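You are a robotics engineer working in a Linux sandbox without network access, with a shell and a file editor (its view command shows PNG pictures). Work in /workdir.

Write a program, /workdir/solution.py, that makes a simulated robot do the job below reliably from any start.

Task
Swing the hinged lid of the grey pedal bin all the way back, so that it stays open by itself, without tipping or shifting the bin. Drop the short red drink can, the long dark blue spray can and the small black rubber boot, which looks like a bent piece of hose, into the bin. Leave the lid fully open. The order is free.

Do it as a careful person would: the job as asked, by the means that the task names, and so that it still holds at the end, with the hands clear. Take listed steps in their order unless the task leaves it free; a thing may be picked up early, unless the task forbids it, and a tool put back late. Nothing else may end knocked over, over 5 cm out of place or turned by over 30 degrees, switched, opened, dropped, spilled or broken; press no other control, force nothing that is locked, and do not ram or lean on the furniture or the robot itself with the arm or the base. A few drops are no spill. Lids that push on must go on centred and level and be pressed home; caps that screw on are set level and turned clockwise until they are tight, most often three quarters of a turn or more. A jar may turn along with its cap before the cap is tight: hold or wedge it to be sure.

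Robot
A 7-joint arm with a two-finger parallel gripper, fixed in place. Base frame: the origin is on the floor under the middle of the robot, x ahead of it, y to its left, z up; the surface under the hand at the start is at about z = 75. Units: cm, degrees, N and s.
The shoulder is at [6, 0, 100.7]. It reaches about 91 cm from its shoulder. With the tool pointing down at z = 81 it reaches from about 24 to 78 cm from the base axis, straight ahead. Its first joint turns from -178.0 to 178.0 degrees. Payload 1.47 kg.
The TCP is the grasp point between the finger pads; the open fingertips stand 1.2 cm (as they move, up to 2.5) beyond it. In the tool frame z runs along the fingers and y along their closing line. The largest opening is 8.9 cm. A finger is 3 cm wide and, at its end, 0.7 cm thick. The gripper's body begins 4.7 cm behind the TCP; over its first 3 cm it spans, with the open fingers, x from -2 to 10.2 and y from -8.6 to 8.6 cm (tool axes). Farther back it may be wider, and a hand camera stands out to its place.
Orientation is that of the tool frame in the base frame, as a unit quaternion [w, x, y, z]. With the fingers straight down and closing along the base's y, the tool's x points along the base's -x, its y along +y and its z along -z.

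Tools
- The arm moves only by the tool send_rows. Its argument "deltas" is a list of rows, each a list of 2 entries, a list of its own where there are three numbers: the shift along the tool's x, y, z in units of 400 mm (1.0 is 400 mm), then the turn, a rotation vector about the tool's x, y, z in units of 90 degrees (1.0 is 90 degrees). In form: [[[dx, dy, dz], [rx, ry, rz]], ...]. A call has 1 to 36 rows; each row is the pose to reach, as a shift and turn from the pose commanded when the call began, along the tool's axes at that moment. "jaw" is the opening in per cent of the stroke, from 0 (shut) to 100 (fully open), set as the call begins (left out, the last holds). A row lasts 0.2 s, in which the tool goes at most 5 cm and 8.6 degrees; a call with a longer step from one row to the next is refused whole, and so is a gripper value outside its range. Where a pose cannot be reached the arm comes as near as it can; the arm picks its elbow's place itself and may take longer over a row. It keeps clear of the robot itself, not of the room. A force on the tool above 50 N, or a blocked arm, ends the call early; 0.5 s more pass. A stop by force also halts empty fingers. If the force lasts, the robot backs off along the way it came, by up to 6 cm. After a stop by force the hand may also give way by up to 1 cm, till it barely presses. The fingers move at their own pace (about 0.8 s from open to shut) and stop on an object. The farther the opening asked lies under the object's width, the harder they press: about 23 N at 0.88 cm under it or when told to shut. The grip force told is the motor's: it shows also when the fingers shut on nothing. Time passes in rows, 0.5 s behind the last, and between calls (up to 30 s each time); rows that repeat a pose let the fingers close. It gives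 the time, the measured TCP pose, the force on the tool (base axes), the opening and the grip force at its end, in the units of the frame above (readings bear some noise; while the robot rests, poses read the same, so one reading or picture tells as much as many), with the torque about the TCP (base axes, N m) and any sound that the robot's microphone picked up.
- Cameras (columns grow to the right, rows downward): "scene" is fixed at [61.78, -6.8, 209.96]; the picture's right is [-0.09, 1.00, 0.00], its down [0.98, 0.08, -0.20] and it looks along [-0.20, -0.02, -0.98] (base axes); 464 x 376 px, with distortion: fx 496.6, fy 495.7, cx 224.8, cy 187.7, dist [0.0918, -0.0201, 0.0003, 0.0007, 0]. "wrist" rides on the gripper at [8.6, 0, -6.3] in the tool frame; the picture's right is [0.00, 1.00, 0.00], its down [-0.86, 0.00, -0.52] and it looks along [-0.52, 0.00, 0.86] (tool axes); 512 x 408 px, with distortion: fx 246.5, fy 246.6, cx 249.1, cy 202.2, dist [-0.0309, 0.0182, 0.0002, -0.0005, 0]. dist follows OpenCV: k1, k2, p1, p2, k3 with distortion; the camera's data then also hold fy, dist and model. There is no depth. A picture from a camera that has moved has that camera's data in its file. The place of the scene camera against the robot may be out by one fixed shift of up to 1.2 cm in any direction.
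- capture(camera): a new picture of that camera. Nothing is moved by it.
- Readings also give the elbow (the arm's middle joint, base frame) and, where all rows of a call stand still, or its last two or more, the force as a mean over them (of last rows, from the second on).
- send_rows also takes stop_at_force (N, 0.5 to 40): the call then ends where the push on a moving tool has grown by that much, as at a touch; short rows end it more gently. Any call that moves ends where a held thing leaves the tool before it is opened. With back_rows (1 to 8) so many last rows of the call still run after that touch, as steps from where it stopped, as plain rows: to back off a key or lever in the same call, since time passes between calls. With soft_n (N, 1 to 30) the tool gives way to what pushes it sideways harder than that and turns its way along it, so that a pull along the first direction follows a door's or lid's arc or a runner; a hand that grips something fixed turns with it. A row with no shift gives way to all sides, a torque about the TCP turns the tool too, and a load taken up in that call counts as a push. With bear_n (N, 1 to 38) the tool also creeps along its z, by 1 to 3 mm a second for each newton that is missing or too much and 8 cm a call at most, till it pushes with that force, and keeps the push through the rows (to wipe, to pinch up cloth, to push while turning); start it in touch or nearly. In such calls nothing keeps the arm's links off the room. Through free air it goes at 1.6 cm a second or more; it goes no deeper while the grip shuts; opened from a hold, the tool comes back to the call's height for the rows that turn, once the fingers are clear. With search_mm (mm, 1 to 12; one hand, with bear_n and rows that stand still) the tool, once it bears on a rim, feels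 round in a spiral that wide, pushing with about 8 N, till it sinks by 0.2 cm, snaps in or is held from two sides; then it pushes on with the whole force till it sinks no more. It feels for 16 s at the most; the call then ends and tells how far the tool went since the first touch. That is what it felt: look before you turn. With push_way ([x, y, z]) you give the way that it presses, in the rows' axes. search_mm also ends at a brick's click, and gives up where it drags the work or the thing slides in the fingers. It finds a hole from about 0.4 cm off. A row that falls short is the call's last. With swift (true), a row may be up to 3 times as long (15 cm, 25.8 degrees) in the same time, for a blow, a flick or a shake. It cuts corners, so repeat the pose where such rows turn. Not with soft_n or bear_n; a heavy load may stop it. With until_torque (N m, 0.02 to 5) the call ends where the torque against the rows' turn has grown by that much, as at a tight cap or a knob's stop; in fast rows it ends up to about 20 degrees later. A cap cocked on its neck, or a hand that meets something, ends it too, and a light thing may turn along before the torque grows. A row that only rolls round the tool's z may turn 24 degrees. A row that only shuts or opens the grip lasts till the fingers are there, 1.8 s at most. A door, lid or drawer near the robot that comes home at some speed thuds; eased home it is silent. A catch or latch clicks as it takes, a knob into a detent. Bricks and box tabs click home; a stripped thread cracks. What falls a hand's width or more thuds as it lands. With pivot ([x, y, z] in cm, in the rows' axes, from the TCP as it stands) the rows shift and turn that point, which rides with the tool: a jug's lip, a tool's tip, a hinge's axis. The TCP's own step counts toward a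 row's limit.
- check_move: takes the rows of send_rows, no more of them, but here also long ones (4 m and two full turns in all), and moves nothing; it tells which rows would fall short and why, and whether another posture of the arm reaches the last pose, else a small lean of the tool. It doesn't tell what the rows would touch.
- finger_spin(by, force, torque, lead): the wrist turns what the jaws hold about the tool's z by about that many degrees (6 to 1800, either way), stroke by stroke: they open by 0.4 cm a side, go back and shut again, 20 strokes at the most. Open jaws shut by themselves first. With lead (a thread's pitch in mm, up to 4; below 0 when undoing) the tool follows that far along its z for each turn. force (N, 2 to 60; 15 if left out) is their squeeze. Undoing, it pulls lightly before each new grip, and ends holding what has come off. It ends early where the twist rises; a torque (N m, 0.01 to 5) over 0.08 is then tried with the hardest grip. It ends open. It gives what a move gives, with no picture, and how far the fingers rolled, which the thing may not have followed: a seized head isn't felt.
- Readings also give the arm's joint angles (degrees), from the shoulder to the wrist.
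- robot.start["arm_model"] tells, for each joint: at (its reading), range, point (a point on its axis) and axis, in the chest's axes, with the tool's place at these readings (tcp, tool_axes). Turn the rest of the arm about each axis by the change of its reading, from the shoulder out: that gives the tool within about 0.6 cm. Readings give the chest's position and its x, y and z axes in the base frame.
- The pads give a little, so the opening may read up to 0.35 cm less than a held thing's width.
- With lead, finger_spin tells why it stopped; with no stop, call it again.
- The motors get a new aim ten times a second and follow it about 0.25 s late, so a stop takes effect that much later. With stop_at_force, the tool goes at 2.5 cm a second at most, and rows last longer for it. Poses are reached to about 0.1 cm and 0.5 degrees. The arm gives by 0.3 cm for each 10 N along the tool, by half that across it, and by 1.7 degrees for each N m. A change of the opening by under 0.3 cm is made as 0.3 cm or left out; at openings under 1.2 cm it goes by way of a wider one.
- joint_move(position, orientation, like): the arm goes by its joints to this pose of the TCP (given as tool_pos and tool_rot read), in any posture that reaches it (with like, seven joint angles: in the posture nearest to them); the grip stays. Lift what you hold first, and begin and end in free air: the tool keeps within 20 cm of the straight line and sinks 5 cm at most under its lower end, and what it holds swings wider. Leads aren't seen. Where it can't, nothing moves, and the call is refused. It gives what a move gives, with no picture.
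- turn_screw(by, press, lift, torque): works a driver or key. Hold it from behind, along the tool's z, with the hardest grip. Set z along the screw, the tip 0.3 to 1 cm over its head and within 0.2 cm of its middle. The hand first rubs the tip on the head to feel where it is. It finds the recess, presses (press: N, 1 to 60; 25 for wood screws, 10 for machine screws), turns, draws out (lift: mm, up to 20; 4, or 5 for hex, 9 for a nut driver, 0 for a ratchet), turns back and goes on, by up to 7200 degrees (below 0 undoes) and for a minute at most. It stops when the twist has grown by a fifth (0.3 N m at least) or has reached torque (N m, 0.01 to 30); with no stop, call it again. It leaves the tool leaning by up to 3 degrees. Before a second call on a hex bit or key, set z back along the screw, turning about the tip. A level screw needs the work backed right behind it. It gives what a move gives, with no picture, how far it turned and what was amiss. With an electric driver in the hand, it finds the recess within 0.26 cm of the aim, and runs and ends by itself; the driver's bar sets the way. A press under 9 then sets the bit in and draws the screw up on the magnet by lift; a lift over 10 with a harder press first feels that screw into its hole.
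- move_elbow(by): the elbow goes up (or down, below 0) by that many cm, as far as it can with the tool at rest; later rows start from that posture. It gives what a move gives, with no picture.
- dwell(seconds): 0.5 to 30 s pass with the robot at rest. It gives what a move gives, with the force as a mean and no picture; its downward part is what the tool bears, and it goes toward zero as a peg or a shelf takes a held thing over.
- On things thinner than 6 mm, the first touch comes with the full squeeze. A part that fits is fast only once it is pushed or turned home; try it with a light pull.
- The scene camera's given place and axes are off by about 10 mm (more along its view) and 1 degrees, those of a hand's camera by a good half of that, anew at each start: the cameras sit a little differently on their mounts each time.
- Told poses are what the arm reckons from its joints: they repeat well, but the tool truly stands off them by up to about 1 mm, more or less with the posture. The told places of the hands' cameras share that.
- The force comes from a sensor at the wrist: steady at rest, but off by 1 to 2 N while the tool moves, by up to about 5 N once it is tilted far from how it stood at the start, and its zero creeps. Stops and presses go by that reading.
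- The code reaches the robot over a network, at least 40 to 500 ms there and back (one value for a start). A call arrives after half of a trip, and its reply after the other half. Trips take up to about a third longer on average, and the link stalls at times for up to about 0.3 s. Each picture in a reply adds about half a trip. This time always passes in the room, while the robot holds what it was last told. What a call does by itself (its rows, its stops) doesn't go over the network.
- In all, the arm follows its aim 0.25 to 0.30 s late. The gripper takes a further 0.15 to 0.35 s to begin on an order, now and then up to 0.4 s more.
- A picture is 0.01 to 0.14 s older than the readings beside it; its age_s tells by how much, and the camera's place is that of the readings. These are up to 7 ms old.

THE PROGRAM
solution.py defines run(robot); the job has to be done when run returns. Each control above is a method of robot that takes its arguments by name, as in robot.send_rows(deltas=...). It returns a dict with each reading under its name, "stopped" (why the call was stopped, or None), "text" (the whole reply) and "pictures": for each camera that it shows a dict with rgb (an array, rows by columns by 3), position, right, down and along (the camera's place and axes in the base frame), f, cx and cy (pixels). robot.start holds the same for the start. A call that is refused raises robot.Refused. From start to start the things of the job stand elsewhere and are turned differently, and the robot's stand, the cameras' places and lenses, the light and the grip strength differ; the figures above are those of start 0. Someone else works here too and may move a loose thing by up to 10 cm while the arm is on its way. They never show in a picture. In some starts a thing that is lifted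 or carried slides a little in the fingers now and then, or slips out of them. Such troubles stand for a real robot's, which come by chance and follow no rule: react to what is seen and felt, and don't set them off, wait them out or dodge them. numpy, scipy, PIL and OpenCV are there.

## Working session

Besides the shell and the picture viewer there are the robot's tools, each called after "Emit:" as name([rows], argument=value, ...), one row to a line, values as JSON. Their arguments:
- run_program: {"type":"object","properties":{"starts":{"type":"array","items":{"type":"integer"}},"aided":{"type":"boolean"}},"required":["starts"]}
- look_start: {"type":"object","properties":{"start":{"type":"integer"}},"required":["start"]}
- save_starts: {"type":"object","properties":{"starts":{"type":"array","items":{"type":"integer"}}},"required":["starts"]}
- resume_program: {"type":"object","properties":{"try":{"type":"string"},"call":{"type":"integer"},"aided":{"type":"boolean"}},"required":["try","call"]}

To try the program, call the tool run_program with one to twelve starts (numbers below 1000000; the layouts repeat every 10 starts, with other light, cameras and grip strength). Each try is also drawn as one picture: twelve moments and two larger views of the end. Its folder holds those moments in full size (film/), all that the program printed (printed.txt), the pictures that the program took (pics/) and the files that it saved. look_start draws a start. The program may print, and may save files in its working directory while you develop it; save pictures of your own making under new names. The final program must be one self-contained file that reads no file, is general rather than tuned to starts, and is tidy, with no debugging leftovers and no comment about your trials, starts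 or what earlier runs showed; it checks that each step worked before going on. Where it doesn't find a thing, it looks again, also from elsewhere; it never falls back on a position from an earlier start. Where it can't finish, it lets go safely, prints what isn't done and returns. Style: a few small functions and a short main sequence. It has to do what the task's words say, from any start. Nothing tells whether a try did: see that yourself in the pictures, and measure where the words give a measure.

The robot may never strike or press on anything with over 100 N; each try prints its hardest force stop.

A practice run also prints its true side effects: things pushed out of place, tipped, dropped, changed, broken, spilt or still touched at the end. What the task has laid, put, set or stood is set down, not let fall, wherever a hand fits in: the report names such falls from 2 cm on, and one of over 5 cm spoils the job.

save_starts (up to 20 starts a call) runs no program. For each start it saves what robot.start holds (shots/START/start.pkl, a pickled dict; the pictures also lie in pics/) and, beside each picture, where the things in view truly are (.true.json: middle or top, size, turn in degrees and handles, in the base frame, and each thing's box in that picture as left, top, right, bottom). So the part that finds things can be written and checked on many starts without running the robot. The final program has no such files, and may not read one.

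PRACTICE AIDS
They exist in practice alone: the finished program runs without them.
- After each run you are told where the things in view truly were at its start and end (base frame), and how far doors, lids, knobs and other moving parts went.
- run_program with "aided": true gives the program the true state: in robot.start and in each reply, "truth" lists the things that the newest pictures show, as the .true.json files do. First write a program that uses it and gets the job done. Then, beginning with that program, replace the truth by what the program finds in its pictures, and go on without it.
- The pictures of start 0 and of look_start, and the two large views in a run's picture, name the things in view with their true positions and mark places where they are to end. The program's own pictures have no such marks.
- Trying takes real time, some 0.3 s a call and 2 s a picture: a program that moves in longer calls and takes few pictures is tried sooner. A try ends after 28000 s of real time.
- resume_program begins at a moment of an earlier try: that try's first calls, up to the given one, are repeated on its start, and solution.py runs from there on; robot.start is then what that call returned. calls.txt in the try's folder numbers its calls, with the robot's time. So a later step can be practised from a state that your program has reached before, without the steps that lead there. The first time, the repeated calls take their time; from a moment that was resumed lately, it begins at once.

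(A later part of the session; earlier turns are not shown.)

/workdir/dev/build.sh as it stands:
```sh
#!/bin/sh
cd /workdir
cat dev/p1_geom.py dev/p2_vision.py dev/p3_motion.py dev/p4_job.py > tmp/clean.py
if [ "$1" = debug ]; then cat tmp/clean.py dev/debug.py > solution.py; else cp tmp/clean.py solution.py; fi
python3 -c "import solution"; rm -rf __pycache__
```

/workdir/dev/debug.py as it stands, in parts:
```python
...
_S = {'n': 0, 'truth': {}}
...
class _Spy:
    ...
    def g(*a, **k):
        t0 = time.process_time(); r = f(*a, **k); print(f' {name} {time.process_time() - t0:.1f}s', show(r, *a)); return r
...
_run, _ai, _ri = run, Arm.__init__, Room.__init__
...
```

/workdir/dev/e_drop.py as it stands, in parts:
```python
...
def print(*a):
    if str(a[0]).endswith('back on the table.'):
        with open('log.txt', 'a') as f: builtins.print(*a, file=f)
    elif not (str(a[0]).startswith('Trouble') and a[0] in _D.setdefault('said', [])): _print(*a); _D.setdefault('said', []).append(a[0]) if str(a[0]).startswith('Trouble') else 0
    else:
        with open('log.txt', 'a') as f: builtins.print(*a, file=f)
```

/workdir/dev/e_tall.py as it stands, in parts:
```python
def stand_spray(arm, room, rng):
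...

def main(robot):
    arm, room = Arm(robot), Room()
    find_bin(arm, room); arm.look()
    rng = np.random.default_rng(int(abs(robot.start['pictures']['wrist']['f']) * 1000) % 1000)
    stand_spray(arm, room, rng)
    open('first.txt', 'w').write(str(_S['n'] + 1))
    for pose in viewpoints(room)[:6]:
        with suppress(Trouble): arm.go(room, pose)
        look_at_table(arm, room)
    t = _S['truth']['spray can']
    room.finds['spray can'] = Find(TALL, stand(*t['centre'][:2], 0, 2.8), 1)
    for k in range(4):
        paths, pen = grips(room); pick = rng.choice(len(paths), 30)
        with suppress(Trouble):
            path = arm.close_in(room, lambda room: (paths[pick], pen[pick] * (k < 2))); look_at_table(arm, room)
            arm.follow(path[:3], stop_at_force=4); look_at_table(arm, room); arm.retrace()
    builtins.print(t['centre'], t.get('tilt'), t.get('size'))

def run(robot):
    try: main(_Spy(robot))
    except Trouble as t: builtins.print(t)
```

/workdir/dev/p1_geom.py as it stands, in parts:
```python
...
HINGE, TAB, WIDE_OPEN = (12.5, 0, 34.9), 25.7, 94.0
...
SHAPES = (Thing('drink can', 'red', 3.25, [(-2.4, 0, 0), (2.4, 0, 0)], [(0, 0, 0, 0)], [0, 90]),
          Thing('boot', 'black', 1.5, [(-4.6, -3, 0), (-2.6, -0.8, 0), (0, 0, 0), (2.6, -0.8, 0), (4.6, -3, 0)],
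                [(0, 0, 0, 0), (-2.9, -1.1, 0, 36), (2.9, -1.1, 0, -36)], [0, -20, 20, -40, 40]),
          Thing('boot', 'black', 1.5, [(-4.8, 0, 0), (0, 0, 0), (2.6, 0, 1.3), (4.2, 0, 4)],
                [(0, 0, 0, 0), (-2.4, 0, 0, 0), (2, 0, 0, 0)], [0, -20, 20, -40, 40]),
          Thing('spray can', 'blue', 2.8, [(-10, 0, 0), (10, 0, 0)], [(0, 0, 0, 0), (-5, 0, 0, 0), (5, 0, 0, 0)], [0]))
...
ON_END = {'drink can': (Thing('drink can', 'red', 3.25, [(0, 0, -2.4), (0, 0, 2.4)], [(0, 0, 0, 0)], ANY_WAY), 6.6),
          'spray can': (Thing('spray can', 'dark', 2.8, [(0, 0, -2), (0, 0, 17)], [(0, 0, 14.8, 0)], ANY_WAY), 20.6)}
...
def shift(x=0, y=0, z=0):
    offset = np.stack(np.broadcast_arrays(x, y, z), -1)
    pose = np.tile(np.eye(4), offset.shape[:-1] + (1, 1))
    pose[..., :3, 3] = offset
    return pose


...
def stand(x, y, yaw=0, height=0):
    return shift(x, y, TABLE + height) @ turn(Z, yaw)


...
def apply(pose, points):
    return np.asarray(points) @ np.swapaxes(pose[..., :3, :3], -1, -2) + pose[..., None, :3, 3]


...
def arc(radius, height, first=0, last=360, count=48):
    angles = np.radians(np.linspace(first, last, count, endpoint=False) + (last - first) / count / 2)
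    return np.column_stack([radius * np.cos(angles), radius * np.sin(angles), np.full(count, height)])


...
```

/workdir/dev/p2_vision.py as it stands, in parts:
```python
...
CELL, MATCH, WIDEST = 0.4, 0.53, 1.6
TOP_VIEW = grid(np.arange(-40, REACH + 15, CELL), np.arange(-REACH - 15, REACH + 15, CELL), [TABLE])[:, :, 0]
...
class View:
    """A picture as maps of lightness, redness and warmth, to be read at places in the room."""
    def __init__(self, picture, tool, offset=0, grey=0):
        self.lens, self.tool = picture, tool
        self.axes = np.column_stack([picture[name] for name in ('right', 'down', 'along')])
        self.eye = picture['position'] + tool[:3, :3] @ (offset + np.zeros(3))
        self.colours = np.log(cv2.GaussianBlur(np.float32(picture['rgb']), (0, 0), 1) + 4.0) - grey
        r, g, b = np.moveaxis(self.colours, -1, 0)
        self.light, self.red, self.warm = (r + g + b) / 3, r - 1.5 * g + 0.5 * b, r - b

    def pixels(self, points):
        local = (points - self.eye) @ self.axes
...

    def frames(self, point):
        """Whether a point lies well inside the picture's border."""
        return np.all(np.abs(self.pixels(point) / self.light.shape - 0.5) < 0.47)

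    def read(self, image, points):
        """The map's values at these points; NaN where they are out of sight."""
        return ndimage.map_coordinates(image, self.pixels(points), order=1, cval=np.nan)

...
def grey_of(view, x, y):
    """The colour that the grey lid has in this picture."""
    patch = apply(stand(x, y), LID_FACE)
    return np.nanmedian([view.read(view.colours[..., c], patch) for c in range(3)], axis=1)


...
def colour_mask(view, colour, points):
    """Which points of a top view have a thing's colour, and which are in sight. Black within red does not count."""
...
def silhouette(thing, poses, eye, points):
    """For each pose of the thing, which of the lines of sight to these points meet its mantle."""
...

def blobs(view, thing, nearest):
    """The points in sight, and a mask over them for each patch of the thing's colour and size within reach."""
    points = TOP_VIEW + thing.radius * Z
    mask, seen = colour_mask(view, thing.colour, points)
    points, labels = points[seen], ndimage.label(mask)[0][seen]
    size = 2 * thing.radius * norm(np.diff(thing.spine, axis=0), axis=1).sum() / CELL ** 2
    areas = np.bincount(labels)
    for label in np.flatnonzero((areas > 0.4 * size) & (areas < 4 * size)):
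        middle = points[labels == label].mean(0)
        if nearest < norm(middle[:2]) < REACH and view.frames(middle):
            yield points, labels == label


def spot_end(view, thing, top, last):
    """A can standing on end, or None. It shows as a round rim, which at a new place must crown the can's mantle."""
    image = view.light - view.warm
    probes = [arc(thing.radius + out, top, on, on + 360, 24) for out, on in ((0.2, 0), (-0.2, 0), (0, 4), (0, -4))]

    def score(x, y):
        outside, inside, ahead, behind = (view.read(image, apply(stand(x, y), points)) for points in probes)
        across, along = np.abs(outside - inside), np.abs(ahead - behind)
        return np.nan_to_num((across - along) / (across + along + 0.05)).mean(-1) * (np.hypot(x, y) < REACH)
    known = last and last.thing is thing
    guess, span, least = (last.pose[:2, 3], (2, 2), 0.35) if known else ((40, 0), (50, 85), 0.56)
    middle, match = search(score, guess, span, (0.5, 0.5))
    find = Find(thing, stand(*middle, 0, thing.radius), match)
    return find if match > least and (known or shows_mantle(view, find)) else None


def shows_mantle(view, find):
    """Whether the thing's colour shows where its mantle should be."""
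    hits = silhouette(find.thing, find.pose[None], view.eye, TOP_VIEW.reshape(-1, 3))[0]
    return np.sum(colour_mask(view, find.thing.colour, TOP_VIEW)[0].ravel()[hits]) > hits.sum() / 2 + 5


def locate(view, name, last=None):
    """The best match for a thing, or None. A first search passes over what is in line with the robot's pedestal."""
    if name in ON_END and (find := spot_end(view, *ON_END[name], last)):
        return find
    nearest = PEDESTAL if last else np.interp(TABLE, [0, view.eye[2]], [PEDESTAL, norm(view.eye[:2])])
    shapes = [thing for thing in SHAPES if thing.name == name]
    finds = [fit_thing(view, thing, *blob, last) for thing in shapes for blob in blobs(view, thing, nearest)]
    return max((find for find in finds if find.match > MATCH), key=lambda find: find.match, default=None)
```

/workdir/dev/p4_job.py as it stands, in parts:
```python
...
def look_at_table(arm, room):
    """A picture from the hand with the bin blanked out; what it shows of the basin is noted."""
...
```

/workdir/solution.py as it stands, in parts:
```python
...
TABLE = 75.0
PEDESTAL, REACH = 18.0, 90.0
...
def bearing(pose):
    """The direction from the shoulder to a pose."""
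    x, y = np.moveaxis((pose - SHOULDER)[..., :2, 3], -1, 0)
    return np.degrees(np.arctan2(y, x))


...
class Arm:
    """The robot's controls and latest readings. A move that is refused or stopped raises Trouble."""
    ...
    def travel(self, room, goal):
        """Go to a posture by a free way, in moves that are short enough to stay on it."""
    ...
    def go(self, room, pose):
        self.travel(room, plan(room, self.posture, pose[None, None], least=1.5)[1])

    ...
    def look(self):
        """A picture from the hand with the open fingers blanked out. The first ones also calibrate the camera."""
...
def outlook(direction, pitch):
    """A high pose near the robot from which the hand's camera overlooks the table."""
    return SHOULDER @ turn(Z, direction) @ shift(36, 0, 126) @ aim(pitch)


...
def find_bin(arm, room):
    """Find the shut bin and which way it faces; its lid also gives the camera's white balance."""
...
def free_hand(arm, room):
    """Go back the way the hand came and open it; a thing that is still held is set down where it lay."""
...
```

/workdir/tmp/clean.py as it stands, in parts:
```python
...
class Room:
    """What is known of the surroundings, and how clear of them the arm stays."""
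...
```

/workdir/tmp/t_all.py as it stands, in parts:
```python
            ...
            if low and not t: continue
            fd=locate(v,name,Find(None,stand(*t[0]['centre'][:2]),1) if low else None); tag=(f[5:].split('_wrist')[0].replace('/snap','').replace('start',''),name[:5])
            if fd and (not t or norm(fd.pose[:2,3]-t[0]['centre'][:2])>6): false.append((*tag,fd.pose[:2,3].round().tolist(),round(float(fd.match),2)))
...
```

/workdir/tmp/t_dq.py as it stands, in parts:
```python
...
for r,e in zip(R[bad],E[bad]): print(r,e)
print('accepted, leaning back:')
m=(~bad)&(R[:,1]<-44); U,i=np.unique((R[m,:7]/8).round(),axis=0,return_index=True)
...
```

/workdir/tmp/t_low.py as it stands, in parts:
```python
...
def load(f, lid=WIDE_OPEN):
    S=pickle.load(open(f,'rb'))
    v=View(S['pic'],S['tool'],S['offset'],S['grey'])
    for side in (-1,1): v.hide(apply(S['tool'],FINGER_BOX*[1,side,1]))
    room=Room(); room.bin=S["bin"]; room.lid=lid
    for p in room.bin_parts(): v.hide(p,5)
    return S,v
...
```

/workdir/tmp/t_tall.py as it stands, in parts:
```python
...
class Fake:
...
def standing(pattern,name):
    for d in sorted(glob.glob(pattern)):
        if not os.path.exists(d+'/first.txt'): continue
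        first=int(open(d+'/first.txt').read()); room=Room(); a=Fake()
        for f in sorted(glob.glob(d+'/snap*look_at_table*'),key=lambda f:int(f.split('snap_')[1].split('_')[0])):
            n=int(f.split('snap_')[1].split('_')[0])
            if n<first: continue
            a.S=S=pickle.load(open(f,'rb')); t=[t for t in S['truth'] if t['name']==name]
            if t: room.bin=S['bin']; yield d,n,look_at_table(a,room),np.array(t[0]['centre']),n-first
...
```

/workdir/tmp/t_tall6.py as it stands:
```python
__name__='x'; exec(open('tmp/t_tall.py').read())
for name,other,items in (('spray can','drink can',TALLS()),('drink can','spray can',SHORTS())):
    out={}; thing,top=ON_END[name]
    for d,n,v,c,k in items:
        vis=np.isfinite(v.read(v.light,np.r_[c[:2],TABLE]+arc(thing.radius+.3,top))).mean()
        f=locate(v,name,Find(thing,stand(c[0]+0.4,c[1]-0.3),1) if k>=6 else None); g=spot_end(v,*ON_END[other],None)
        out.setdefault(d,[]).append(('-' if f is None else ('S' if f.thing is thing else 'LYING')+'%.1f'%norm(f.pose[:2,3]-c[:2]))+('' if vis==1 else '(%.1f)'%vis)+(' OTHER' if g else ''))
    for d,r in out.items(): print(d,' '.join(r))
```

```bash
cd /workdir; python3 - <<'EOF'
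p='dev/p2_vision.py'; s=open(p).read()
s=s.replace("""    known = last and last.thing is thing
    guess, span, least = (last.pose[:2, 3], (2, 2), 0.35) if known else ((40, 0), (50, 85), 0.56)
""","""    guess, span, least = (last.pose[:2, 3], (2, 2), 0.35) if last else ((40, 0), (50, 85), 0.56)
""").replace("(known or shows_mantle(view, find))","(last or shows_mantle(view, find))").replace("def spot_end(view, thing, top, last):","def spot_end(view, thing, top, last=None):")
s=s.replace("> hits.sum() / 2 + 5","> hits.sum() / 3")
s=s.replace("""    if name in ON_END and (find := spot_end(view, *ON_END[name], last)):
        return find
""","""    if last and last.thing not in SHAPES:
        return spot_end(view, *ON_END[name], last)
    if name in ON_END and (find := spot_end(view, *ON_END[name])):
        return find
""")
open(p,'w').write(s)
EOF
dev/build.sh; python3 tmp/t_tall6.py
cat > tmp/t_164.py <<'EOF'
import json
__name__='x'; exec(open('tmp/t_tall.py').read())
def view(n,grey=0):
    pic={k:(np.array(v) if isinstance(v,list) else v) for k,v in json.load(open(f'runs/037_start164/pics/{n:03d}_wrist.json')).items()}
    pic['rgb']=np.array(Image.open(f'runs/037_start164/pics/{n:03d}_wrist.png').convert('RGB'))
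    cam=shift(*pic['position']); cam[:3,:3]=np.column_stack([pic[k] for k in ('right','down','along')])
    m=shift(8.6,0,-6.3); m[:3,:3]=np.array([[0,1,0],[-0.857,0,-0.515],[-0.515,0,0.857]]).T
    return pic,cam@inv(m)
pic,tool=view(12); grey=grey_of(View(pic,tool),28.2,-56.5)
room=Room(); room.lid=WIDE_OPEN; room.bin=stand(28.3,-56.6,-45); a=Fake()
for n in (170,172,174,180,183,185,188,197,199,201,212,214,216):
    pic,tool=view(n); a.S=dict(pic=pic,tool=tool,offset=0,grey=grey); v=look_at_table(a,room)
    f=locate(v,'spray can'); keep=ON_END; ON_END={}; g=locate(v,'spray can'); ON_END=keep
    print(n,f and (f.thing.colour,f.pose[:2,3].round(1),round(float(f.match),2)),'| lying',g and round(float(g.match),2))
EOF
python3 tmp/t_164.py; grep -h "locate.*'spray can', (" runs/03[36]_*/log.txt runs/02*/log.txt | sed -E "s/.*\]\), ([0-9.]+), .*/\1/" | cut -c1-3 | sort | uniq -c
```

```text
runs/039_start20 S0.3 S0.5 S0.5 -(0.0) -(0.0) -(0.0) S0.1 S0.2 S0.1 S0.1 S0.1 S0.0 S0.2 S0.2
runs/040_start22 -(0.0) -(0.0) - -(0.0) -(0.0) -(0.0) S0.1(0.7) S0.1(0.7) S0.1 S0.1 S0.2 S0.1 -(0.4) S0.5(0.6)
runs/040_start25 S0.3 S0.2 S0.4 -(0.0) -(0.6) -(0.0) S0.2 S0.1 S0.1 S0.1 S0.3(0.7) S0.1(0.8) S0.2 S0.2
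runs/040_start28 S0.1 S0.7 S0.4 -(0.0) S0.2 -(0.0) S0.2 S0.0 S0.2 S0.0 S0.2 S0.2 S0.2 S0.2
runs/040_start29 S0.1 -(0.3) -(0.7) -(0.0) -(0.5) -(0.0) S0.2 S0.3 S0.2 S0.2 S0.2(0.8) S0.3 S0.2 S0.1
runs/040_start36 S0.2 S0.5 S0.5 -(0.0) -(0.5) -(0.0) S0.4 S0.1 S0.2 S0.1 S0.0 S0.1 S0.1 S0.1
runs/034_start20 S0.4 S0.5 S0.7(0.9) -(0.0) -(0.0) -(0.0) S0.2 S0.0 S0.1 S0.1 S0.2 S0.0 S0.1 S0.1
runs/034_start21 S0.2 S0.3 S0.4 -(0.0) S0.1 S0.3(0.8) S0.2 S0.2 S0.1 S0.2 S0.3 S0.3
runs/035_start22 S0.5 S0.3 -(0.0) -(0.0) -(0.4) -(0.0) S0.1 S0.1 S0.6 S0.7 S0.2 S0.2 S0.1 S0.1
runs/035_start24 S0.2 S0.2(0.8) S0.2 -(0.0) - S0.3 S0.1 S0.2 S0.1 S0.1 S0.0 S0.1 S0.1 S0.2
runs/035_start25 - -(0.3) S0.4 -(0.0) S0.2 -(0.5) S0.2 S0.2 S0.1 S0.1 S0.2 S0.0 S0.2 S0.1
runs/035_start27 S0.7 S1.1 S0.1 -(0.0) S0.1 - S0.1 S0.1 S0.1 S0.1 S0.1 S0.3 S0.2 S0.2
runs/035_start36 S0.0 S0.3 S0.2 -(0.0) - S0.1 S0.0 S0.1 S0.1 S0.1 S0.2 S0.2 S0.1 S0.1
170 ('dark', array([ 60.3, -47.3]), 0.77) | lying None
172 ('dark', array([ 60.3, -47.3]), 0.71) | lying None
174 ('blue', array([ 62.6, -51.6]), 0.73) | lying 0.73
180 ('dark', array([ 60.3, -47.3]), 0.75) | lying None
183 ('dark', array([ 60.9, -47.6]), 0.6) | lying None
185 ('blue', array([ 62.9, -51.7]), 0.71) | lying 0.71
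188 None | lying None
197 ('dark', array([ 60.3, -47.3]), 0.76) | lying None
199 ('dark', array([ 60.4, -47.4]), 0.69) | lying None
201 ('blue', array([ 63.1, -52.8]), 0.75) | lying 0.75
212 ('dark', array([ 60.4, -47.4]), 0.75) | lying None
214 ('dark', array([ 60.4, -47.4]), 0.7) | lying None
216 ('blue', array([ 62.9, -52.3]), 0.73) | lying 0.73
     66 0.7
    453 0.8
     64 0.9
```

```bash
cd /workdir; python3 - <<'EOF'
p='dev/p2_vision.py'; s=open(p).read()
s=s.replace('''    def frames(self, point):
        """Whether a point lies well inside the picture's border."""
        return np.all(np.abs(self.pixels(point) / self.light.shape - 0.5) < 0.47)
''','''    def frames(self, points):
        """Whether these points lie inside the picture, clear of its border."""
        return np.all(np.abs(self.pixels(points).T / self.light.shape - 0.5) < 0.48)
''')
old=s[s.index("def blobs(view, thing, nearest):"):s.index("def spot_end(")]
new='''def blobs(view, thing, last):
    """The points in sight, and a mask over them for each patch of the thing's colour and size within reach.

    A first search passes over what is cut off by the picture's border or is in line with the robot's pedestal.
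    """
    points = TOP_VIEW + thing.radius * Z
    mask, seen = colour_mask(view, thing.colour, points)
    points, labels = points[seen], ndimage.label(mask)[0][seen]
    size = 2 * thing.radius * norm(np.diff(thing.spine, axis=0), axis=1).sum() / CELL ** 2
    nearest = PEDESTAL if last else np.interp(TABLE, [0, view.eye[2]], [PEDESTAL, norm(view.eye[:2])])
    areas = np.bincount(labels)
    for label in np.flatnonzero((areas > 0.4 * size) & (areas < 4 * size)):
        patch = points[labels == label]
        if nearest < norm(patch.mean(0)[:2]) < REACH and view.frames(patch.mean(0) if last else patch):
            yield points, labels == label


'''
s=s.replace(old,new)
s=s.replace('''    """The best match for a thing, or None. A first search passes over what is in line with the robot's pedestal."""
''','''    """The best match for a thing, standing or lying, or None."""
''').replace('''    nearest = PEDESTAL if last else np.interp(TABLE, [0, view.eye[2]], [PEDESTAL, norm(view.eye[:2])])
    shapes =''','''    shapes =''').replace("blobs(view, thing, nearest)]","blobs(view, thing, last)]")
open(p,'w').write(s)
EOF
dev/build.sh; awk 'length>120' solution.py; python3 tmp/t_164.py | tr '\n' ';'; sed -i "s/Find(None,stand/Find(SHAPES[0],stand/" tmp/t_all.py
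(python3 tmp/t_all.py 14 runs/033_* runs/026_* > tmp/o1.txt 2>&1 &) ; python3 tmp/t_all.py 14 runs/021_* runs/023_* runs/022_* > tmp/o2.txt 2>&1; sleep 20; cat tmp/o1.txt tmp/o2.txt
```

```text
170 ('dark', array([ 60.3, -47.3]), 0.77) | lying None;172 ('dark', array([ 60.3, -47.3]), 0.71) | lying None;174 None | lying None;180 ('dark', array([ 60.3, -47.3]), 0.75) | lying None;183 ('dark', array([ 60.9, -47.6]), 0.6) | lying None;185 None | lying None;188 None | lying None;197 ('dark', array([ 60.3, -47.3]), 0.76) | lying None;199 ('dark', array([ 60.4, -47.4]), 0.69) | lying None;201 None | lying None;212 ('dark', array([ 60.4, -47.4]), 0.75) | lying None;214 ('dark', array([ 60.4, -47.4]), 0.7) | lying None;216 None | lying None;
Still running in the background as job /tmp/bash_jobs.1000/6daf58ba9fe1 (pid 11162).
```

```bash
cd /workdir; cat tmp/o1.txt tmp/o2.txt; pgrep -fa t_all
```

```text
127 snaps 184 true finds; false 5 [('033_20_04', 'spray', [28.0, 10.0], 0.56), ('033_23_04', 'spray', [28.0, 8.0], 0.58), ('026_83_05', 'spray', [28.0, 9.0], 0.57), ('026_83_09', 'spray', [28.0, 9.0], 0.61), ('026_84_05', 'spray', [28.0, -9.0], 0.59)]
missed though in full sight 4 [('026_138_13', 'boot'), ('026_83_13', 'boot'), ('026_88_13', 'boot'), ('026_89_13', 'spray')]
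270 snaps 384 true finds; false 12 [('021_70_05', 'spray', [28.0, 9.0], 0.61), ('021_70_14', 'spray', [29.0, 5.0], 0.6), ('021_70_16', 'spray', [28.0, 7.0], 0.57), ('021_74_12', 'spray', [27.0, -9.0], 0.57), ('021_75_08', 'spray', [30.0, -0.0], 0.57), ('021_75_15', 'spray', [28.0, 9.0], 0.56), ('021_77_15', 'spray', [28.0, 7.0], 0.58), ('021_77_18', 'spray', [28.0, 7.0], 0.6), ('023_80_09', 'spray', [29.0, 8.0], 0.58), ('023_83_09', 'spray', [28.0, 8.0], 0.57), ('022_84_05', 'spray', [28.0, -9.0], 0.59), ('022_84_21', 'spray', [28.0, -11.0], 0.58)]
missed though in full sight 3 [('023_83_13', 'boot'), ('023_98_13', 'boot'), ('023_99_13', 'spray')]
```

```bash
cd /workdir; python3 - <<'EOF'
p='dev/p2_vision.py'; s=open(p).read()
s=s.replace('''    def read(self, image, points):
''','''    def in_range(self, places, first):
        """Which places are within reach and, for a first search, not in line with the robot's dark pedestal."""
        nearest = np.interp(first * places[..., 2], [0, self.eye[2]], [PEDESTAL, norm(self.eye[:2])])
        return (nearest < norm(places[..., :2], axis=-1)) & (norm(places[..., :2], axis=-1) < REACH)

    def read(self, image, points):
''')
s=s.replace('''    A first search passes over what is cut off by the picture's border or is in line with the robot's pedestal.
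''','''    A first search passes over what is cut off by the picture's border.
''').replace('''    nearest = PEDESTAL if last else np.interp(TABLE, [0, view.eye[2]], [PEDESTAL, norm(view.eye[:2])])
''','').replace("if nearest < norm(patch.mean(0)[:2]) < REACH and view.frames(","if view.in_range(patch.mean(0), not last) and view.frames(")
s=s.replace("""        return np.nan_to_num((across - along) / (across + along + 0.05)).mean(-1) * (np.hypot(x, y) < REACH)
""","""        roundness = np.nan_to_num((across - along) / (across + along + 0.05)).mean(-1)
        return roundness * view.in_range(stand(x, y, 0, top)[:, :3, 3], not last)
""")
open(p,'w').write(s)
EOF
dev/build.sh; awk 'length>120' solution.py; sed -n '/^def blobs/,/^# ---.*planning/p' solution.py
cat > tmp/t_neg.py <<'EOF'
__name__='x'; exec(open('tmp/t_tall.py').read())
R=[]; n=0
_sm=shows_mantle
for d in sys.argv[1:]:
    room=Room(); room.lid=WIDE_OPEN; a=Fake()
    for f in sorted(glob.glob(d+'/snap*look_at_table*'),key=lambda f:int(f.split('snap_')[1].split('_')[0]))[:14]:
        a.S=S=pickle.load(open(f,'rb')); room.bin=S['bin']; v=look_at_table(a,room); n+=1
        for name,(thing,top) in ON_END.items():
            def shows_mantle(view,find):
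                r=_sm(view,find); R.append((r,round(float(find.match),2),name[:5],f[5:].split('_wrist')[0].replace('/snap','').replace('start',''),find.pose[:2,3].round().tolist())); return r
            spot_end(v,thing,top)
print(n,'snaps; discs',len(R),'accepted',sum(r[0] for r in R)); print(sorted(R,reverse=True)[:14])
EOF
export OMP_NUM_THREADS=1 OPENBLAS_NUM_THREADS=1; (python3 tmp/t_neg.py runs/033_* runs/026_* > tmp/o1.txt 2>&1 &) ; timeout 560 python3 tmp/t_neg.py runs/021_* runs/022_*; cat tmp/o1.txt
```

```text
def blobs(view, thing, last):
    """The points in sight, and a mask over them for each patch of the thing's colour and size within reach.

    A first search passes over what is cut off by the picture's border.
    """
    points = TOP_VIEW + thing.radius * Z
    mask, seen = colour_mask(view, thing.colour, points)
    points, labels = points[seen], ndimage.label(mask)[0][seen]
    size = 2 * thing.radius * norm(np.diff(thing.spine, axis=0), axis=1).sum() / CELL ** 2
    areas = np.bincount(labels)
    for label in np.flatnonzero((areas > 0.4 * size) & (areas < 4 * size)):
        patch = points[labels == label]
        if view.in_range(patch.mean(0), not last) and view.frames(patch.mean(0) if last else patch):
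            yield points, labels == label


def spot_end(view, thing, top, last=None):
    """A can standing on end, or None. It shows as a round rim, which at a new place must crown the can's mantle."""
    image = view.light - view.warm
    probes = [arc(thing.radius + out, top, on, on + 360, 24) for out, on in ((0.2, 0), (-0.2, 0), (0, 4), (0, -4))]

    def score(x, y):
        outside, inside, ahead, behind = (view.read(image, apply(stand(x, y), points)) for points in probes)
        across, along = np.abs(outside - inside), np.abs(ahead - behind)
        roundness = np.nan_to_num((across - along) / (across + along + 0.05)).mean(-1)
        return roundness * view.in_range(stand(x, y, 0, top)[:, :3, 3], not last)
    guess, span, least = (last.pose[:2, 3], (2, 2), 0.35) if last else ((40, 0), (50, 85), 0.56)
    middle, match = search(score, guess, span, (0.5, 0.5))
    find = Find(thing, stand(*middle, 0, thing.radius), match)
    return find if match > least and (last or shows_mantle(view, find)) else None


def shows_mantle(view, find):
    """Whether the thing's colour shows where its mantle should be."""
    hits = silhouette(find.thing, find.pose[None], view.eye, TOP_VIEW.reshape(-1, 3))[0]
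    return np.sum(colour_mask(view, find.thing.colour, TOP_VIEW)[0].ravel()[hits]) > hits.sum() / 3


def locate(view, name, last=None):
    """The best match for a thing, standing or lying, or None."""
    if last and last.thing not in SHAPES:
        return spot_end(view, *ON_END[name], last)
    if name in ON_END and (find := spot_end(view, *ON_END[name])):
        return find
    shapes = [thing for thing in SHAPES if thing.name == name]
    finds = [fit_thing(view, thing, *blob, last) for thing in shapes for blob in blobs(view, thing, last)]
    return max((find for find in finds if find.match > MATCH), key=lambda find: find.match, default=None)


# ---------------------------------------------------------------- planning
186 snaps; discs 0 accepted 0
[]
127 snaps; discs 0 accepted 0
[]
```

```bash
cd /workdir; python3 - <<'EOF'
s=open('dev/e_tall.py').read()
s=s[:s.index("def main(robot):")]+'''def run(robot):
    spy = _Spy(robot)
    arm, room = Arm(spy), Room()
    home = arm.posture
    try:
        find_bin(arm, room); arm.look()
        rng = np.random.default_rng(int(abs(robot.start['pictures']['wrist']['f']) * 1000) % 1000 + 1)
        stand_spray(arm, room, rng)
    except Trouble as t:
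        builtins.print('hook:', t); free_hand(arm, room)
    arm.go(room, outlook(bearing(room.bin) + 45, 48)); arm.look()
    builtins.print('spray', _S['truth']['spray can']['centre']); print('==== MAIN')
    arm.travel(room, home); _S.pop('arm')
    _run(spy)
'''
open('dev/e_tall2.py','w').write(s)
EOF
dev/build.sh debug; cat dev/e_tall2.py >> solution.py; python3 -c "import solution"; rm -rf __pycache__
```

```text
(no output)
```

Emit:
run_program(starts=[20,22,27,29], aided=true)

```text
start 20: the program ran to its end; ended at 469 s after 207 calls; force stops 0; side effects: none; picture: runs/041_start20/film.png
truly, at the start (base frame, cm): pedal bin lid middle [59.9, -25.0, 111.3], turned to -0.0 degrees (shut 0.0, open 94.0); drink can middle [41.4, 12.1, 78.2], turned 74.0 degrees; bent boot middle [53.3, 11.2, 76.4], turned 128.0 degrees; spray can middle [65.7, 19.2, 77.8], turned 73.0 degrees
truly, at the end (base frame, cm): pedal bin lid middle [74.8, -25.0, 122.4], turned to 94.0 degrees (shut 0.0, open 94.0); drink can middle [56.8, -23.6, 80.7], turned 5.0 degrees; waste bin top [60.0, -25.0, 77.4], turned -90.0 degrees; bent boot middle [60.8, -17.6, 81.2], turned -75.0 degrees; spray can middle [62.7, -31.7, 87.7], turned 62.0 degrees
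truly, parts that move: pedal bin lid turns from 0 (shut) to 94 (open) degrees: -0 at the start, -0 to 94 on the way, 94 at the end; pedal turns from 0 (shut) to 6 (open) degrees: -0 at the start, -0 to -0 on the way, -0 at the end
spray [76.5, -6.0, 85.3]
Trouble with the boot: it is back on the table.

start 22: the program ran to its end; ended at 923 s after 571 calls; force stops 0; side effects: none; picture: runs/041_start22/film.png
truly, at the start (base frame, cm): pedal bin lid middle [59.9, -20.0, 111.3], turned to -0.0 degrees (shut 0.0, open 94.0); drink can middle [45.4, 18.0, 78.2], turned 58.0 degrees; bent boot middle [61.2, 28.7, 76.4], turned 95.0 degrees; spray can middle [71.3, 0.0, 77.8], turned 164.0 degrees
truly, at the end (base frame, cm): pedal bin lid middle [74.8, -20.0, 122.4], turned to 94.0 degrees (shut 0.0, open 94.0); waste bin top [60.0, -20.0, 77.4], turned -90.0 degrees; spray can middle [59.2, -22.9, 83.4], turned 163.0 degrees; pedal bin middle [60.0, -20.0, 92.2], turned -90.0 degrees; pedal middle [45.0, -20.0, 78.9], turned to -0.0 degrees (shut 0.0, open 6.0)
truly, parts that move: pedal bin lid turns from 0 (shut) to 94 (open) degrees: -0 at the start, -0 to 94 on the way, 94 at the end; pedal turns from 0 (shut) to 6 (open) degrees: -0 at the start, -0 to -0 on the way, -0 at the end
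hook: the hand fell short
spray [49.5, 2.9, 85.3]
Trouble with the boot: it is back on the table.
Trouble with the spray can: not found on the table.
Trouble with the boot: not found on the table.
Trouble with the boot: not found on the table.
Trouble with the boot: not found on the table.
Trouble with the boot: not found on the table.
Trouble with the boot: not found on the table.
Trouble with the boot: not found on the table.
Trouble with the boot: not found on the table.
Trouble with the boot: not found on the table.
Trouble with the boot: not found on the table.
Trouble with the boot: not found on the table.
Trouble with the boot: not found on the table.
Trouble with the boot: not found on the table.
Trouble with the boot: not found on the table.
Trouble with the boot: not found on the table.
Trouble with the boot: not found on the table.
Not done: boot

start 27: the program ran to its end; ended at 902 s after 567 calls; force stops 0; side effects: none; picture: runs/041_start27/film.png
truly, at the start (base frame, cm): pedal bin lid middle [59.9, -20.0, 111.3], turned to -0.0 degrees (shut 0.0, open 94.0); drink can middle [71.6, 2.0, 78.2], turned 78.0 degrees; bent boot middle [45.4, 28.5, 76.4], turned -83.0 degrees; spray can middle [59.1, 15.6, 77.8], turned -169.0 degrees
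truly, at the end (base frame, cm): pedal bin lid middle [74.8, -20.0, 122.4], turned to 94.0 degrees (shut 0.0, open 94.0); bent boot middle [55.3, -23.9, 78.8], turned -55.0 degrees; spray can middle [60.3, -20.0, 87.7], turned -178.0 degrees; pedal bin middle [60.0, -20.0, 92.2], turned -90.0 degrees; pedal middle [45.0, -20.0, 78.9], turned to -0.0 degrees (shut 0.0, open 6.0)
truly, parts that move: pedal bin lid turns from 0 (shut) to 94 (open) degrees: -0 at the start, -0 to 94 on the way, 94 at the end; pedal turns from 0 (shut) to 6 (open) degrees: -0 at the start, -0 to -0 on the way, -0 at the end
spray [51.2, 19.5, 85.3]
Trouble with the boot: it is back on the table.
Trouble with the boot: not found on the table.
Trouble with the boot: not found on the table.
Trouble with the boot: not found on the table.
Trouble with the boot: not found on the table.
Trouble with the boot: not found on the table.
Trouble with the boot: not found on the table.
Trouble with the boot: not found on the table.
Trouble with the boot: not found on the table.
Trouble with the boot: not found on the table.
Trouble with the boot: not found on the table.
Trouble with the boot: not found on the table.
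Trouble with the boot: not found on the table.
Trouble with the boot: not found on the table.
Trouble with the boot: not found on the table.
Trouble with the boot: not found on the table.
Trouble with the boot: not found on the table.
Not done: boot

start 29: the program ran to its end; ended at 356 s after 152 calls; force stops 0; side effects: none; picture: runs/041_start29/film.png
truly, at the start (base frame, cm): pedal bin lid middle [60.0, 24.7, 111.3], turned to -0.0 degrees (shut 0.0, open 94.0); drink can middle [44.8, 38.0, 78.2], turned 71.0 degrees; bent boot middle [27.9, 55.7, 76.4], turned -82.0 degrees; spray can middle [62.2, 51.9, 77.8], turned 41.0 degrees
truly, at the end (base frame, cm): pedal bin lid middle [70.6, 35.2, 122.4], turned to 94.0 degrees (shut 0.0, open 94.0); drink can middle [52.5, 26.9, 80.6], turned -109.0 degrees; bent boot middle [63.9, 19.7, 78.8], turned 153.0 degrees; spray can middle [58.4, 25.6, 80.4], turned -109.0 degrees
truly, parts that move: pedal bin lid turns from 0 (shut) to 94 (open) degrees: -0 at the start, -0 to 94 on the way, 94 at the end; pedal turns from 0 (shut) to 6 (open) degrees: -0 at the start, -0 to -0 on the way, -0 at the end
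hook: the hand fell short
spray [19.6, 46.1, 85.3]
```

```bash
cd /workdir; for s in 20 22 27; do echo "--- $s"; grep -B5 -m1 "boot: it is back" runs/041_start$s/log.txt | grep "cap\|locate" | cut -c1-260; done; echo; awk '/==== MAIN/{m=1} m' runs/041_start22/log.txt | awk '/boot: it is back/{m=1} m' | grep "locate.*spray\|Trouble\|thud" | head -30 | cut -c1-170
```

```text
--- 20
   cap 24 wrist look_at_table [('pedal', [74.8, -25.0, 122.4], 94.0, None), ('drink', [56.8, -23.4, 80.7], 25.0, 90), ('bent ', [76.3, -16.7, 76.4], 166.0, 169), ('spray', [76.5, -6.0, 85.3], 12.0, 90)]
 locate 0.4s ('boot', (array([ 75.03, -14.22,  76.5 ,   3.33]), 0.77, 'shape', 'black', 5))
 locate 2.0s ('spray can', None)
--- 22
   cap 21 wrist look_at_table [('pedal', [74.8, -20.0, 122.4], 94.0, None), ('drink', [56.3, -18.1, 80.7], 121.0, 90), ('bent ', [67.6, -15.5, 78.9], 134.0, 4), ('spray', [49.5, 2.9, 85.3], -27.0, 90)]
 locate 0.3s ('boot', (array([ 48.87,   2.92,  76.5 , 143.33]), 0.71, 'shape', 'black', 4))
 locate 1.3s ('spray can', None)
--- 27
   cap 20 wrist look_at_table [('pedal', [74.8, -20.0, 122.4], 94.0, None), ('drink', [59.1, -12.4, 80.6], 2.0, 150), ('bent ', [55.3, -23.9, 78.8], -55.0, 169), ('spray', [51.2, 19.5, 85.3], -141.0, 90)]
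 locate 0.5s ('boot', (array([  49.73,   19.49,   76.5 , -168.33]), 0.57, 'shape', 'black', 4))
 locate 1.1s ('spray can', (array([50.72, 19.61, 77.8 ,  0.  ]), 0.63, 'shape', 'dark', 2))

Trouble with the boot: it is back on the table.
 locate 1.3s ('spray can', None)
 locate 1.4s ('spray can', None)
 locate 1.3s ('spray can', None)
 locate 1.4s ('spray can', None)
 locate 1.1s ('spray can', None)
 locate 1.4s ('spray can', None)
 locate 1.3s ('spray can', None)
 locate 1.3s ('spray can', None)
Trouble with the spray can: not found on the table.
 locate 1.2s ('spray can', None)
 locate 1.2s ('spray can', (array([49.5 ,  2.72, 77.8 ,  0.  ]), 0.61, 'shape', 'dark', 2))
 locate 1.4s ('spray can', None)
 locate 1.4s ('spray can', None)
 locate 1.1s ('spray can', None)
 locate 1.2s ('spray can', None)
 locate 1.1s ('spray can', None)
 locate 1.3s ('spray can', None)
 locate 1.3s ('spray can', None)
Trouble with the boot: not found on the table.
 locate 1.4s ('spray can', None)
 locate 1.4s ('spray can', None)
 locate 1.3s ('spray can', None)
 locate 1.4s ('spray can', (array([49.33,  2.78, 77.8 ,  0.  ]), 0.59, 'shape', 'dark', 2))
 locate 0.0s ('spray can', (array([49.56,  3.06, 77.8 ,  0.  ]), 0.65, 'shape', 'dark', 2))
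 locate 0.0s ('spray can', (array([49.67,  2.94, 77.8 ,  0.  ]), 0.66, 'shape', 'dark', 2))
   send_ t=396.8 p=[ 56.2 -18.8 120.5] q=[ -8 -10 -11 100  -2  60   0] F=[0.4, 0.2, -0.2] T=[-0.03, 0.02, 0.01] gap=8.87 stop=None ['heard: thud']
 locate 0.9s ('spray can', None)
Trouble with the boot: not found on the table.
Trouble with the boot: not found on the table.
```

```bash
cd /workdir; cat > tmp/t_tall8.py <<'EOF'
__name__='x'; exec(open('tmp/t_tall.py').read())
thing,top=ON_END['spray can']
_sm=shows_mantle; LOG=[]
def shows_mantle(view,find):
    hits = silhouette(find.thing, find.pose[None], view.eye, TOP_VIEW.reshape(-1, 3))[0]
    LOG.append('%.2f@%s:%d/%d'%(find.match,find.pose[:2,3].round().astype(int).tolist(),np.sum(colour_mask(view, find.thing.colour, TOP_VIEW)[0].ravel()[hits]),hits.sum())); return _sm(view,find)
ims=[]
for d,lo,hi in (('runs/041_start22',14,34),('runs/041_start27',14,24)):
    room=Room(); room.lid=WIDE_OPEN; a=Fake()
    for f in sorted(glob.glob(d+'/snap*look_at_table*'),key=lambda f:int(f.split('snap_')[1].split('_')[0])):
        n=int(f.split('snap_')[1].split('_')[0])
        if not lo<=n<=hi: continue
        a.S=S=pickle.load(open(f,'rb')); t=[t for t in S['truth'] if t['name']=='spray can']
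        if not t or abs(t[0]['centre'][2]-85.3)>0.3 or S['tool'][2,3]<105: continue
        c=np.array(t[0]['centre']); room.bin=S['bin']; v=look_at_table(a,room)
        vis=np.isfinite(v.read(v.light,np.r_[c[:2],TABLE]+arc(3.1,top))).mean()
        LOG.clear(); g=spot_end(v,thing,top); print(d[-2:],n,'vis %.1f'%vis,bool(g),LOG)
        im=S['pic']['rgb'].copy(); im[np.isnan(v.light)]//=2; ims.append(cv2.resize(im,(320,255)))
ims=ims[:15]; ims+= [ims[0]*0]*(-len(ims)%5)
Image.fromarray(np.vstack([np.hstack(ims[i:i+5]) for i in range(0,len(ims),5)])).save('tmp/v.png')
EOF
python3 tmp/t_tall8.py
```

```text
22 15 vis 0.6 False []
22 17 vis 0.4 False []
22 21 vis 0.4 False []
22 23 vis 1.0 False []
22 24 vis 0.0 False []
22 25 vis 1.0 False []
22 26 vis 0.0 False []
22 27 vis 0.1 False []
22 28 vis 0.0 False []
22 29 vis 0.0 False []
22 30 vis 0.0 False []
22 32 vis 1.0 False []
22 33 vis 1.0 True ['0.61@[50, 3]:147/160']
22 34 vis 0.0 False []
27 15 vis 1.0 True ['0.60@[51, 19]:281/320']
27 17 vis 1.0 True ['0.63@[51, 20]:184/189']
27 20 vis 1.0 True ['0.63@[51, 20]:184/190']
27 22 vis 1.0 False []
27 23 vis 1.0 False []
27 24 vis 1.0 True ['0.75@[51, 20]:415/423']
```

View /workdir/tmp/v.png

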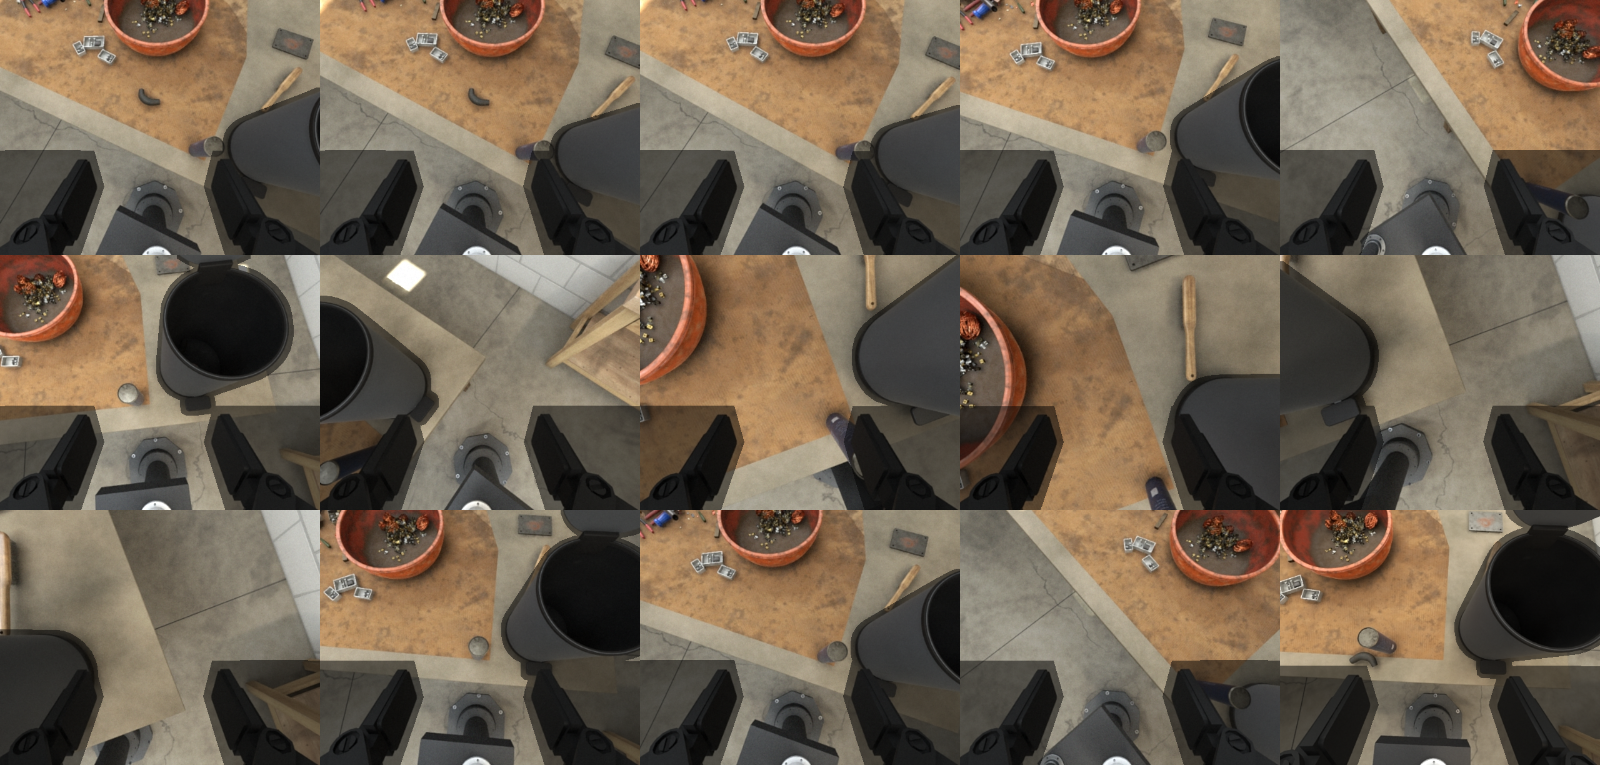

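```bash
cd /workdir; python3 - <<'EOF'
p='dev/p2_vision.py'; s=open(p).read()
s=s.replace("""        self.light, self.red, self.warm = (r + g + b) / 3, r - 1.5 * g + 0.5 * b, r - b
""","""        self.light, self.red, self.warm = (r + g + b) / 3, r - 1.5 * g + 0.5 * b, r - b
        self.silver = self.light - self.warm
""").replace("    image = view.light - view.warm\n","").replace("""        outside, inside, ahead, behind = (view.read(image, apply(stand(x, y), points)) for points in probes)
""","""        outside, inside, ahead, behind = (view.read(view.silver, apply(stand(x, y), points)) for points in probes)
""").replace("((40, 0), (50, 85), 0.56)","((40, 0), (50, 85), 0.3)")
open(p,'w').write(s)
EOF
dev/build.sh; export OMP_NUM_THREADS=1 OPENBLAS_NUM_THREADS=1
cat > tmp/t_end.py <<'EOF'
__name__='x'; exec(open('tmp/t_tall.py').read())
R=[]; LOG=[]
def shows_mantle(view,find):
    hits = silhouette(find.thing, find.pose[None], view.eye, TOP_VIEW.reshape(-1, 3))[0]
    LOG.append((np.sum(colour_mask(view, find.thing.colour, TOP_VIEW)[0].ravel()[hits]),hits.sum())); return True
for d in sys.argv[3:]:
    room=Room(); room.lid=WIDE_OPEN if d[5:8] not in ('034','035','039','040') else 0; a=Fake(); k=0
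    for f in sorted(glob.glob(d+'/snap*look_at_table*'),key=lambda f:int(f.split('snap_')[1].split('_')[0])):
        a.S=S=pickle.load(open(f,'rb')); room.bin=S['bin']
        if k>=int(sys.argv[2]): break
        k+=1; v=look_at_table(a,room)
        for name,(thing,top) in ON_END.items():
            t=[t for t in S['truth'] if t['name']==name and abs(t['centre'][2]-75-top/2)<0.3 and t.get('tilt') is not None and abs(t['tilt']-90)<4 and (name!='drink can' or d[5:8] in ('034','035'))]
            g=spot_end(v,thing,top)
            if g: R.append((name,f[5:].split('_wrist')[0].replace('/snap','').replace('start',''),float(S['tool'][2,3]),float(g.match),*map(int,LOG[-1]),g.pose[:2,3].round().tolist(),bool(t),bool(t) and norm(g.pose[:2,3]-t[0]['centre'][:2])<1.5))
pickle.dump(R,open(sys.argv[1],'wb'))
EOF
(timeout 570 python3 tmp/t_end.py tmp/e1.pkl 12 runs/033_* runs/026_* runs/021_start7[0-5] &) ; timeout 570 python3 tmp/t_end.py tmp/e2.pkl 22 runs/041_* runs/039_start20 runs/040_start2[2589] runs/040_start36 runs/034_* runs/035_start2[2457]; wait; sleep 5; ls tmp/e?.pkl
```

```text
tmp/e1.pkl
```

```bash
cd /workdir; export OMP_NUM_THREADS=1 OPENBLAS_NUM_THREADS=1; sed -i "s/        if k>=int(sys.argv\[2\]): break/        if k>=int(sys.argv[2]): break\n        if S['tool'][2,3]<106 or S['tool'][2,3]<120 and d[5:8]=='041' and k<8: continue/" tmp/t_end.py
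python3 tmp/t_end.py tmp/e2.pkl 20 runs/041_* runs/034_* & python3 tmp/t_end.py tmp/e3.pkl 9 runs/039_start20 runs/040_start2[2589] runs/040_start36 runs/035_start2[2457] runs/035_start36; wait
python3 - <<'EOF'
import pickle,numpy as np
R=sum((pickle.load(open(f'tmp/e{i}.pkl','rb')) for i in (1,2,3)),[])
for name in ('spray can','drink can'):
    r=[x for x in R if x[0]==name]
    ok=lambda x:x[4]>x[5]/3
    print(name,'true',sorted((round(x[3],2),'%d/%d'%x[4:6]) for x in r if x[8])[:16],len([x for x in r if x[8]]))
    print('   false passing mantle',sorted(((round(x[3],2),'%d/%d'%x[4:6],x[1],x[6]) for x in r if not x[8] and ok(x)),reverse=True)[:12])
    print('   standing but other disc won',sorted(((round(x[3],2),x[1],x[6]) for x in r if x[7] and not x[8]),reverse=True)[:12])
EOF
```

```text
spray can true [(0.42, '231/281'), (0.43, '0/7'), (0.43, '0/711'), (0.45, '5/42'), (0.48, '121/127'), (0.48, '235/292'), (0.49, '2/38'), (0.49, '309/324'), (0.52, '150/161'), (0.52, '66/102'), (0.53, '298/341'), (0.55, '0/573'), (0.55, '137/139'), (0.55, '613/658'), (0.57, '670/711'), (0.57, '733/765')] 53
   false passing mantle [(0.47, '342/847', '026_88_05', [44.0, 76.0]), (0.45, '420/842', '026_138_05', [42.0, 76.0]), (0.44, '430/855', '026_138_09', [40.0, 76.0]), (0.43, '34/84', '021_74_14', [39.0, -30.0]), (0.42, '369/954', '026_89_11', [52.0, 73.0]), (0.41, '1/2', '033_23_07', [40.0, 8.0]), (0.4, '575/814', '021_73_18', [85.0, 21.0]), (0.4, '561/807', '021_73_08', [84.0, 22.0]), (0.4, '345/705', '026_88_13', [40.0, 66.0]), (0.39, '678/922', '026_83_10', [80.0, 28.0]), (0.39, '259/646', '041_27_35', [86.0, 20.0]), (0.38, '576/821', '021_70_05', [82.0, 31.0])]
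   standing but other disc won [(0.49, '040_36_13', [48.0, -0.0]), (0.49, '040_29_12', [42.0, 56.0]), (0.46, '041_22_23', [64.0, 46.0]), (0.45, '041_20_24', [65.0, 42.0]), (0.41, '040_29_10', [45.0, 25.0]), (0.41, '040_22_08', [64.0, 48.0]), (0.38, '041_22_29', [22.0, -56.0]), (0.38, '040_29_11', [34.0, 52.0]), (0.35, '041_22_27', [56.0, 26.0]), (0.34, '040_28_12', [48.0, 69.0]), (0.32, '041_22_30', [39.0, -62.0]), (0.31, '041_22_37', [79.0, 23.0])]
drink can true [(0.42, '59/152'), (0.65, '0/130'), (0.69, '120/140'), (0.71, '22/54'), (0.71, '26/53'), (0.72, '5/39'), (0.73, '15/42'), (0.74, '77/95'), (0.75, '24/104'), (0.76, '17/42'), (0.76, '66/77'), (0.77, '0/158'), (0.77, '0/177'), (0.78, '135/151'), (0.78, '55/68'), (0.78, '74/93')] 32
   false passing mantle []
   standing but other disc won [(0.38, '035_36_11', [62.0, 10.0]), (0.37, '035_22_13', [66.0, 40.0]), (0.36, '035_22_11', [48.0, 16.0]), (0.33, '035_24_16', [52.0, -36.0])]
```

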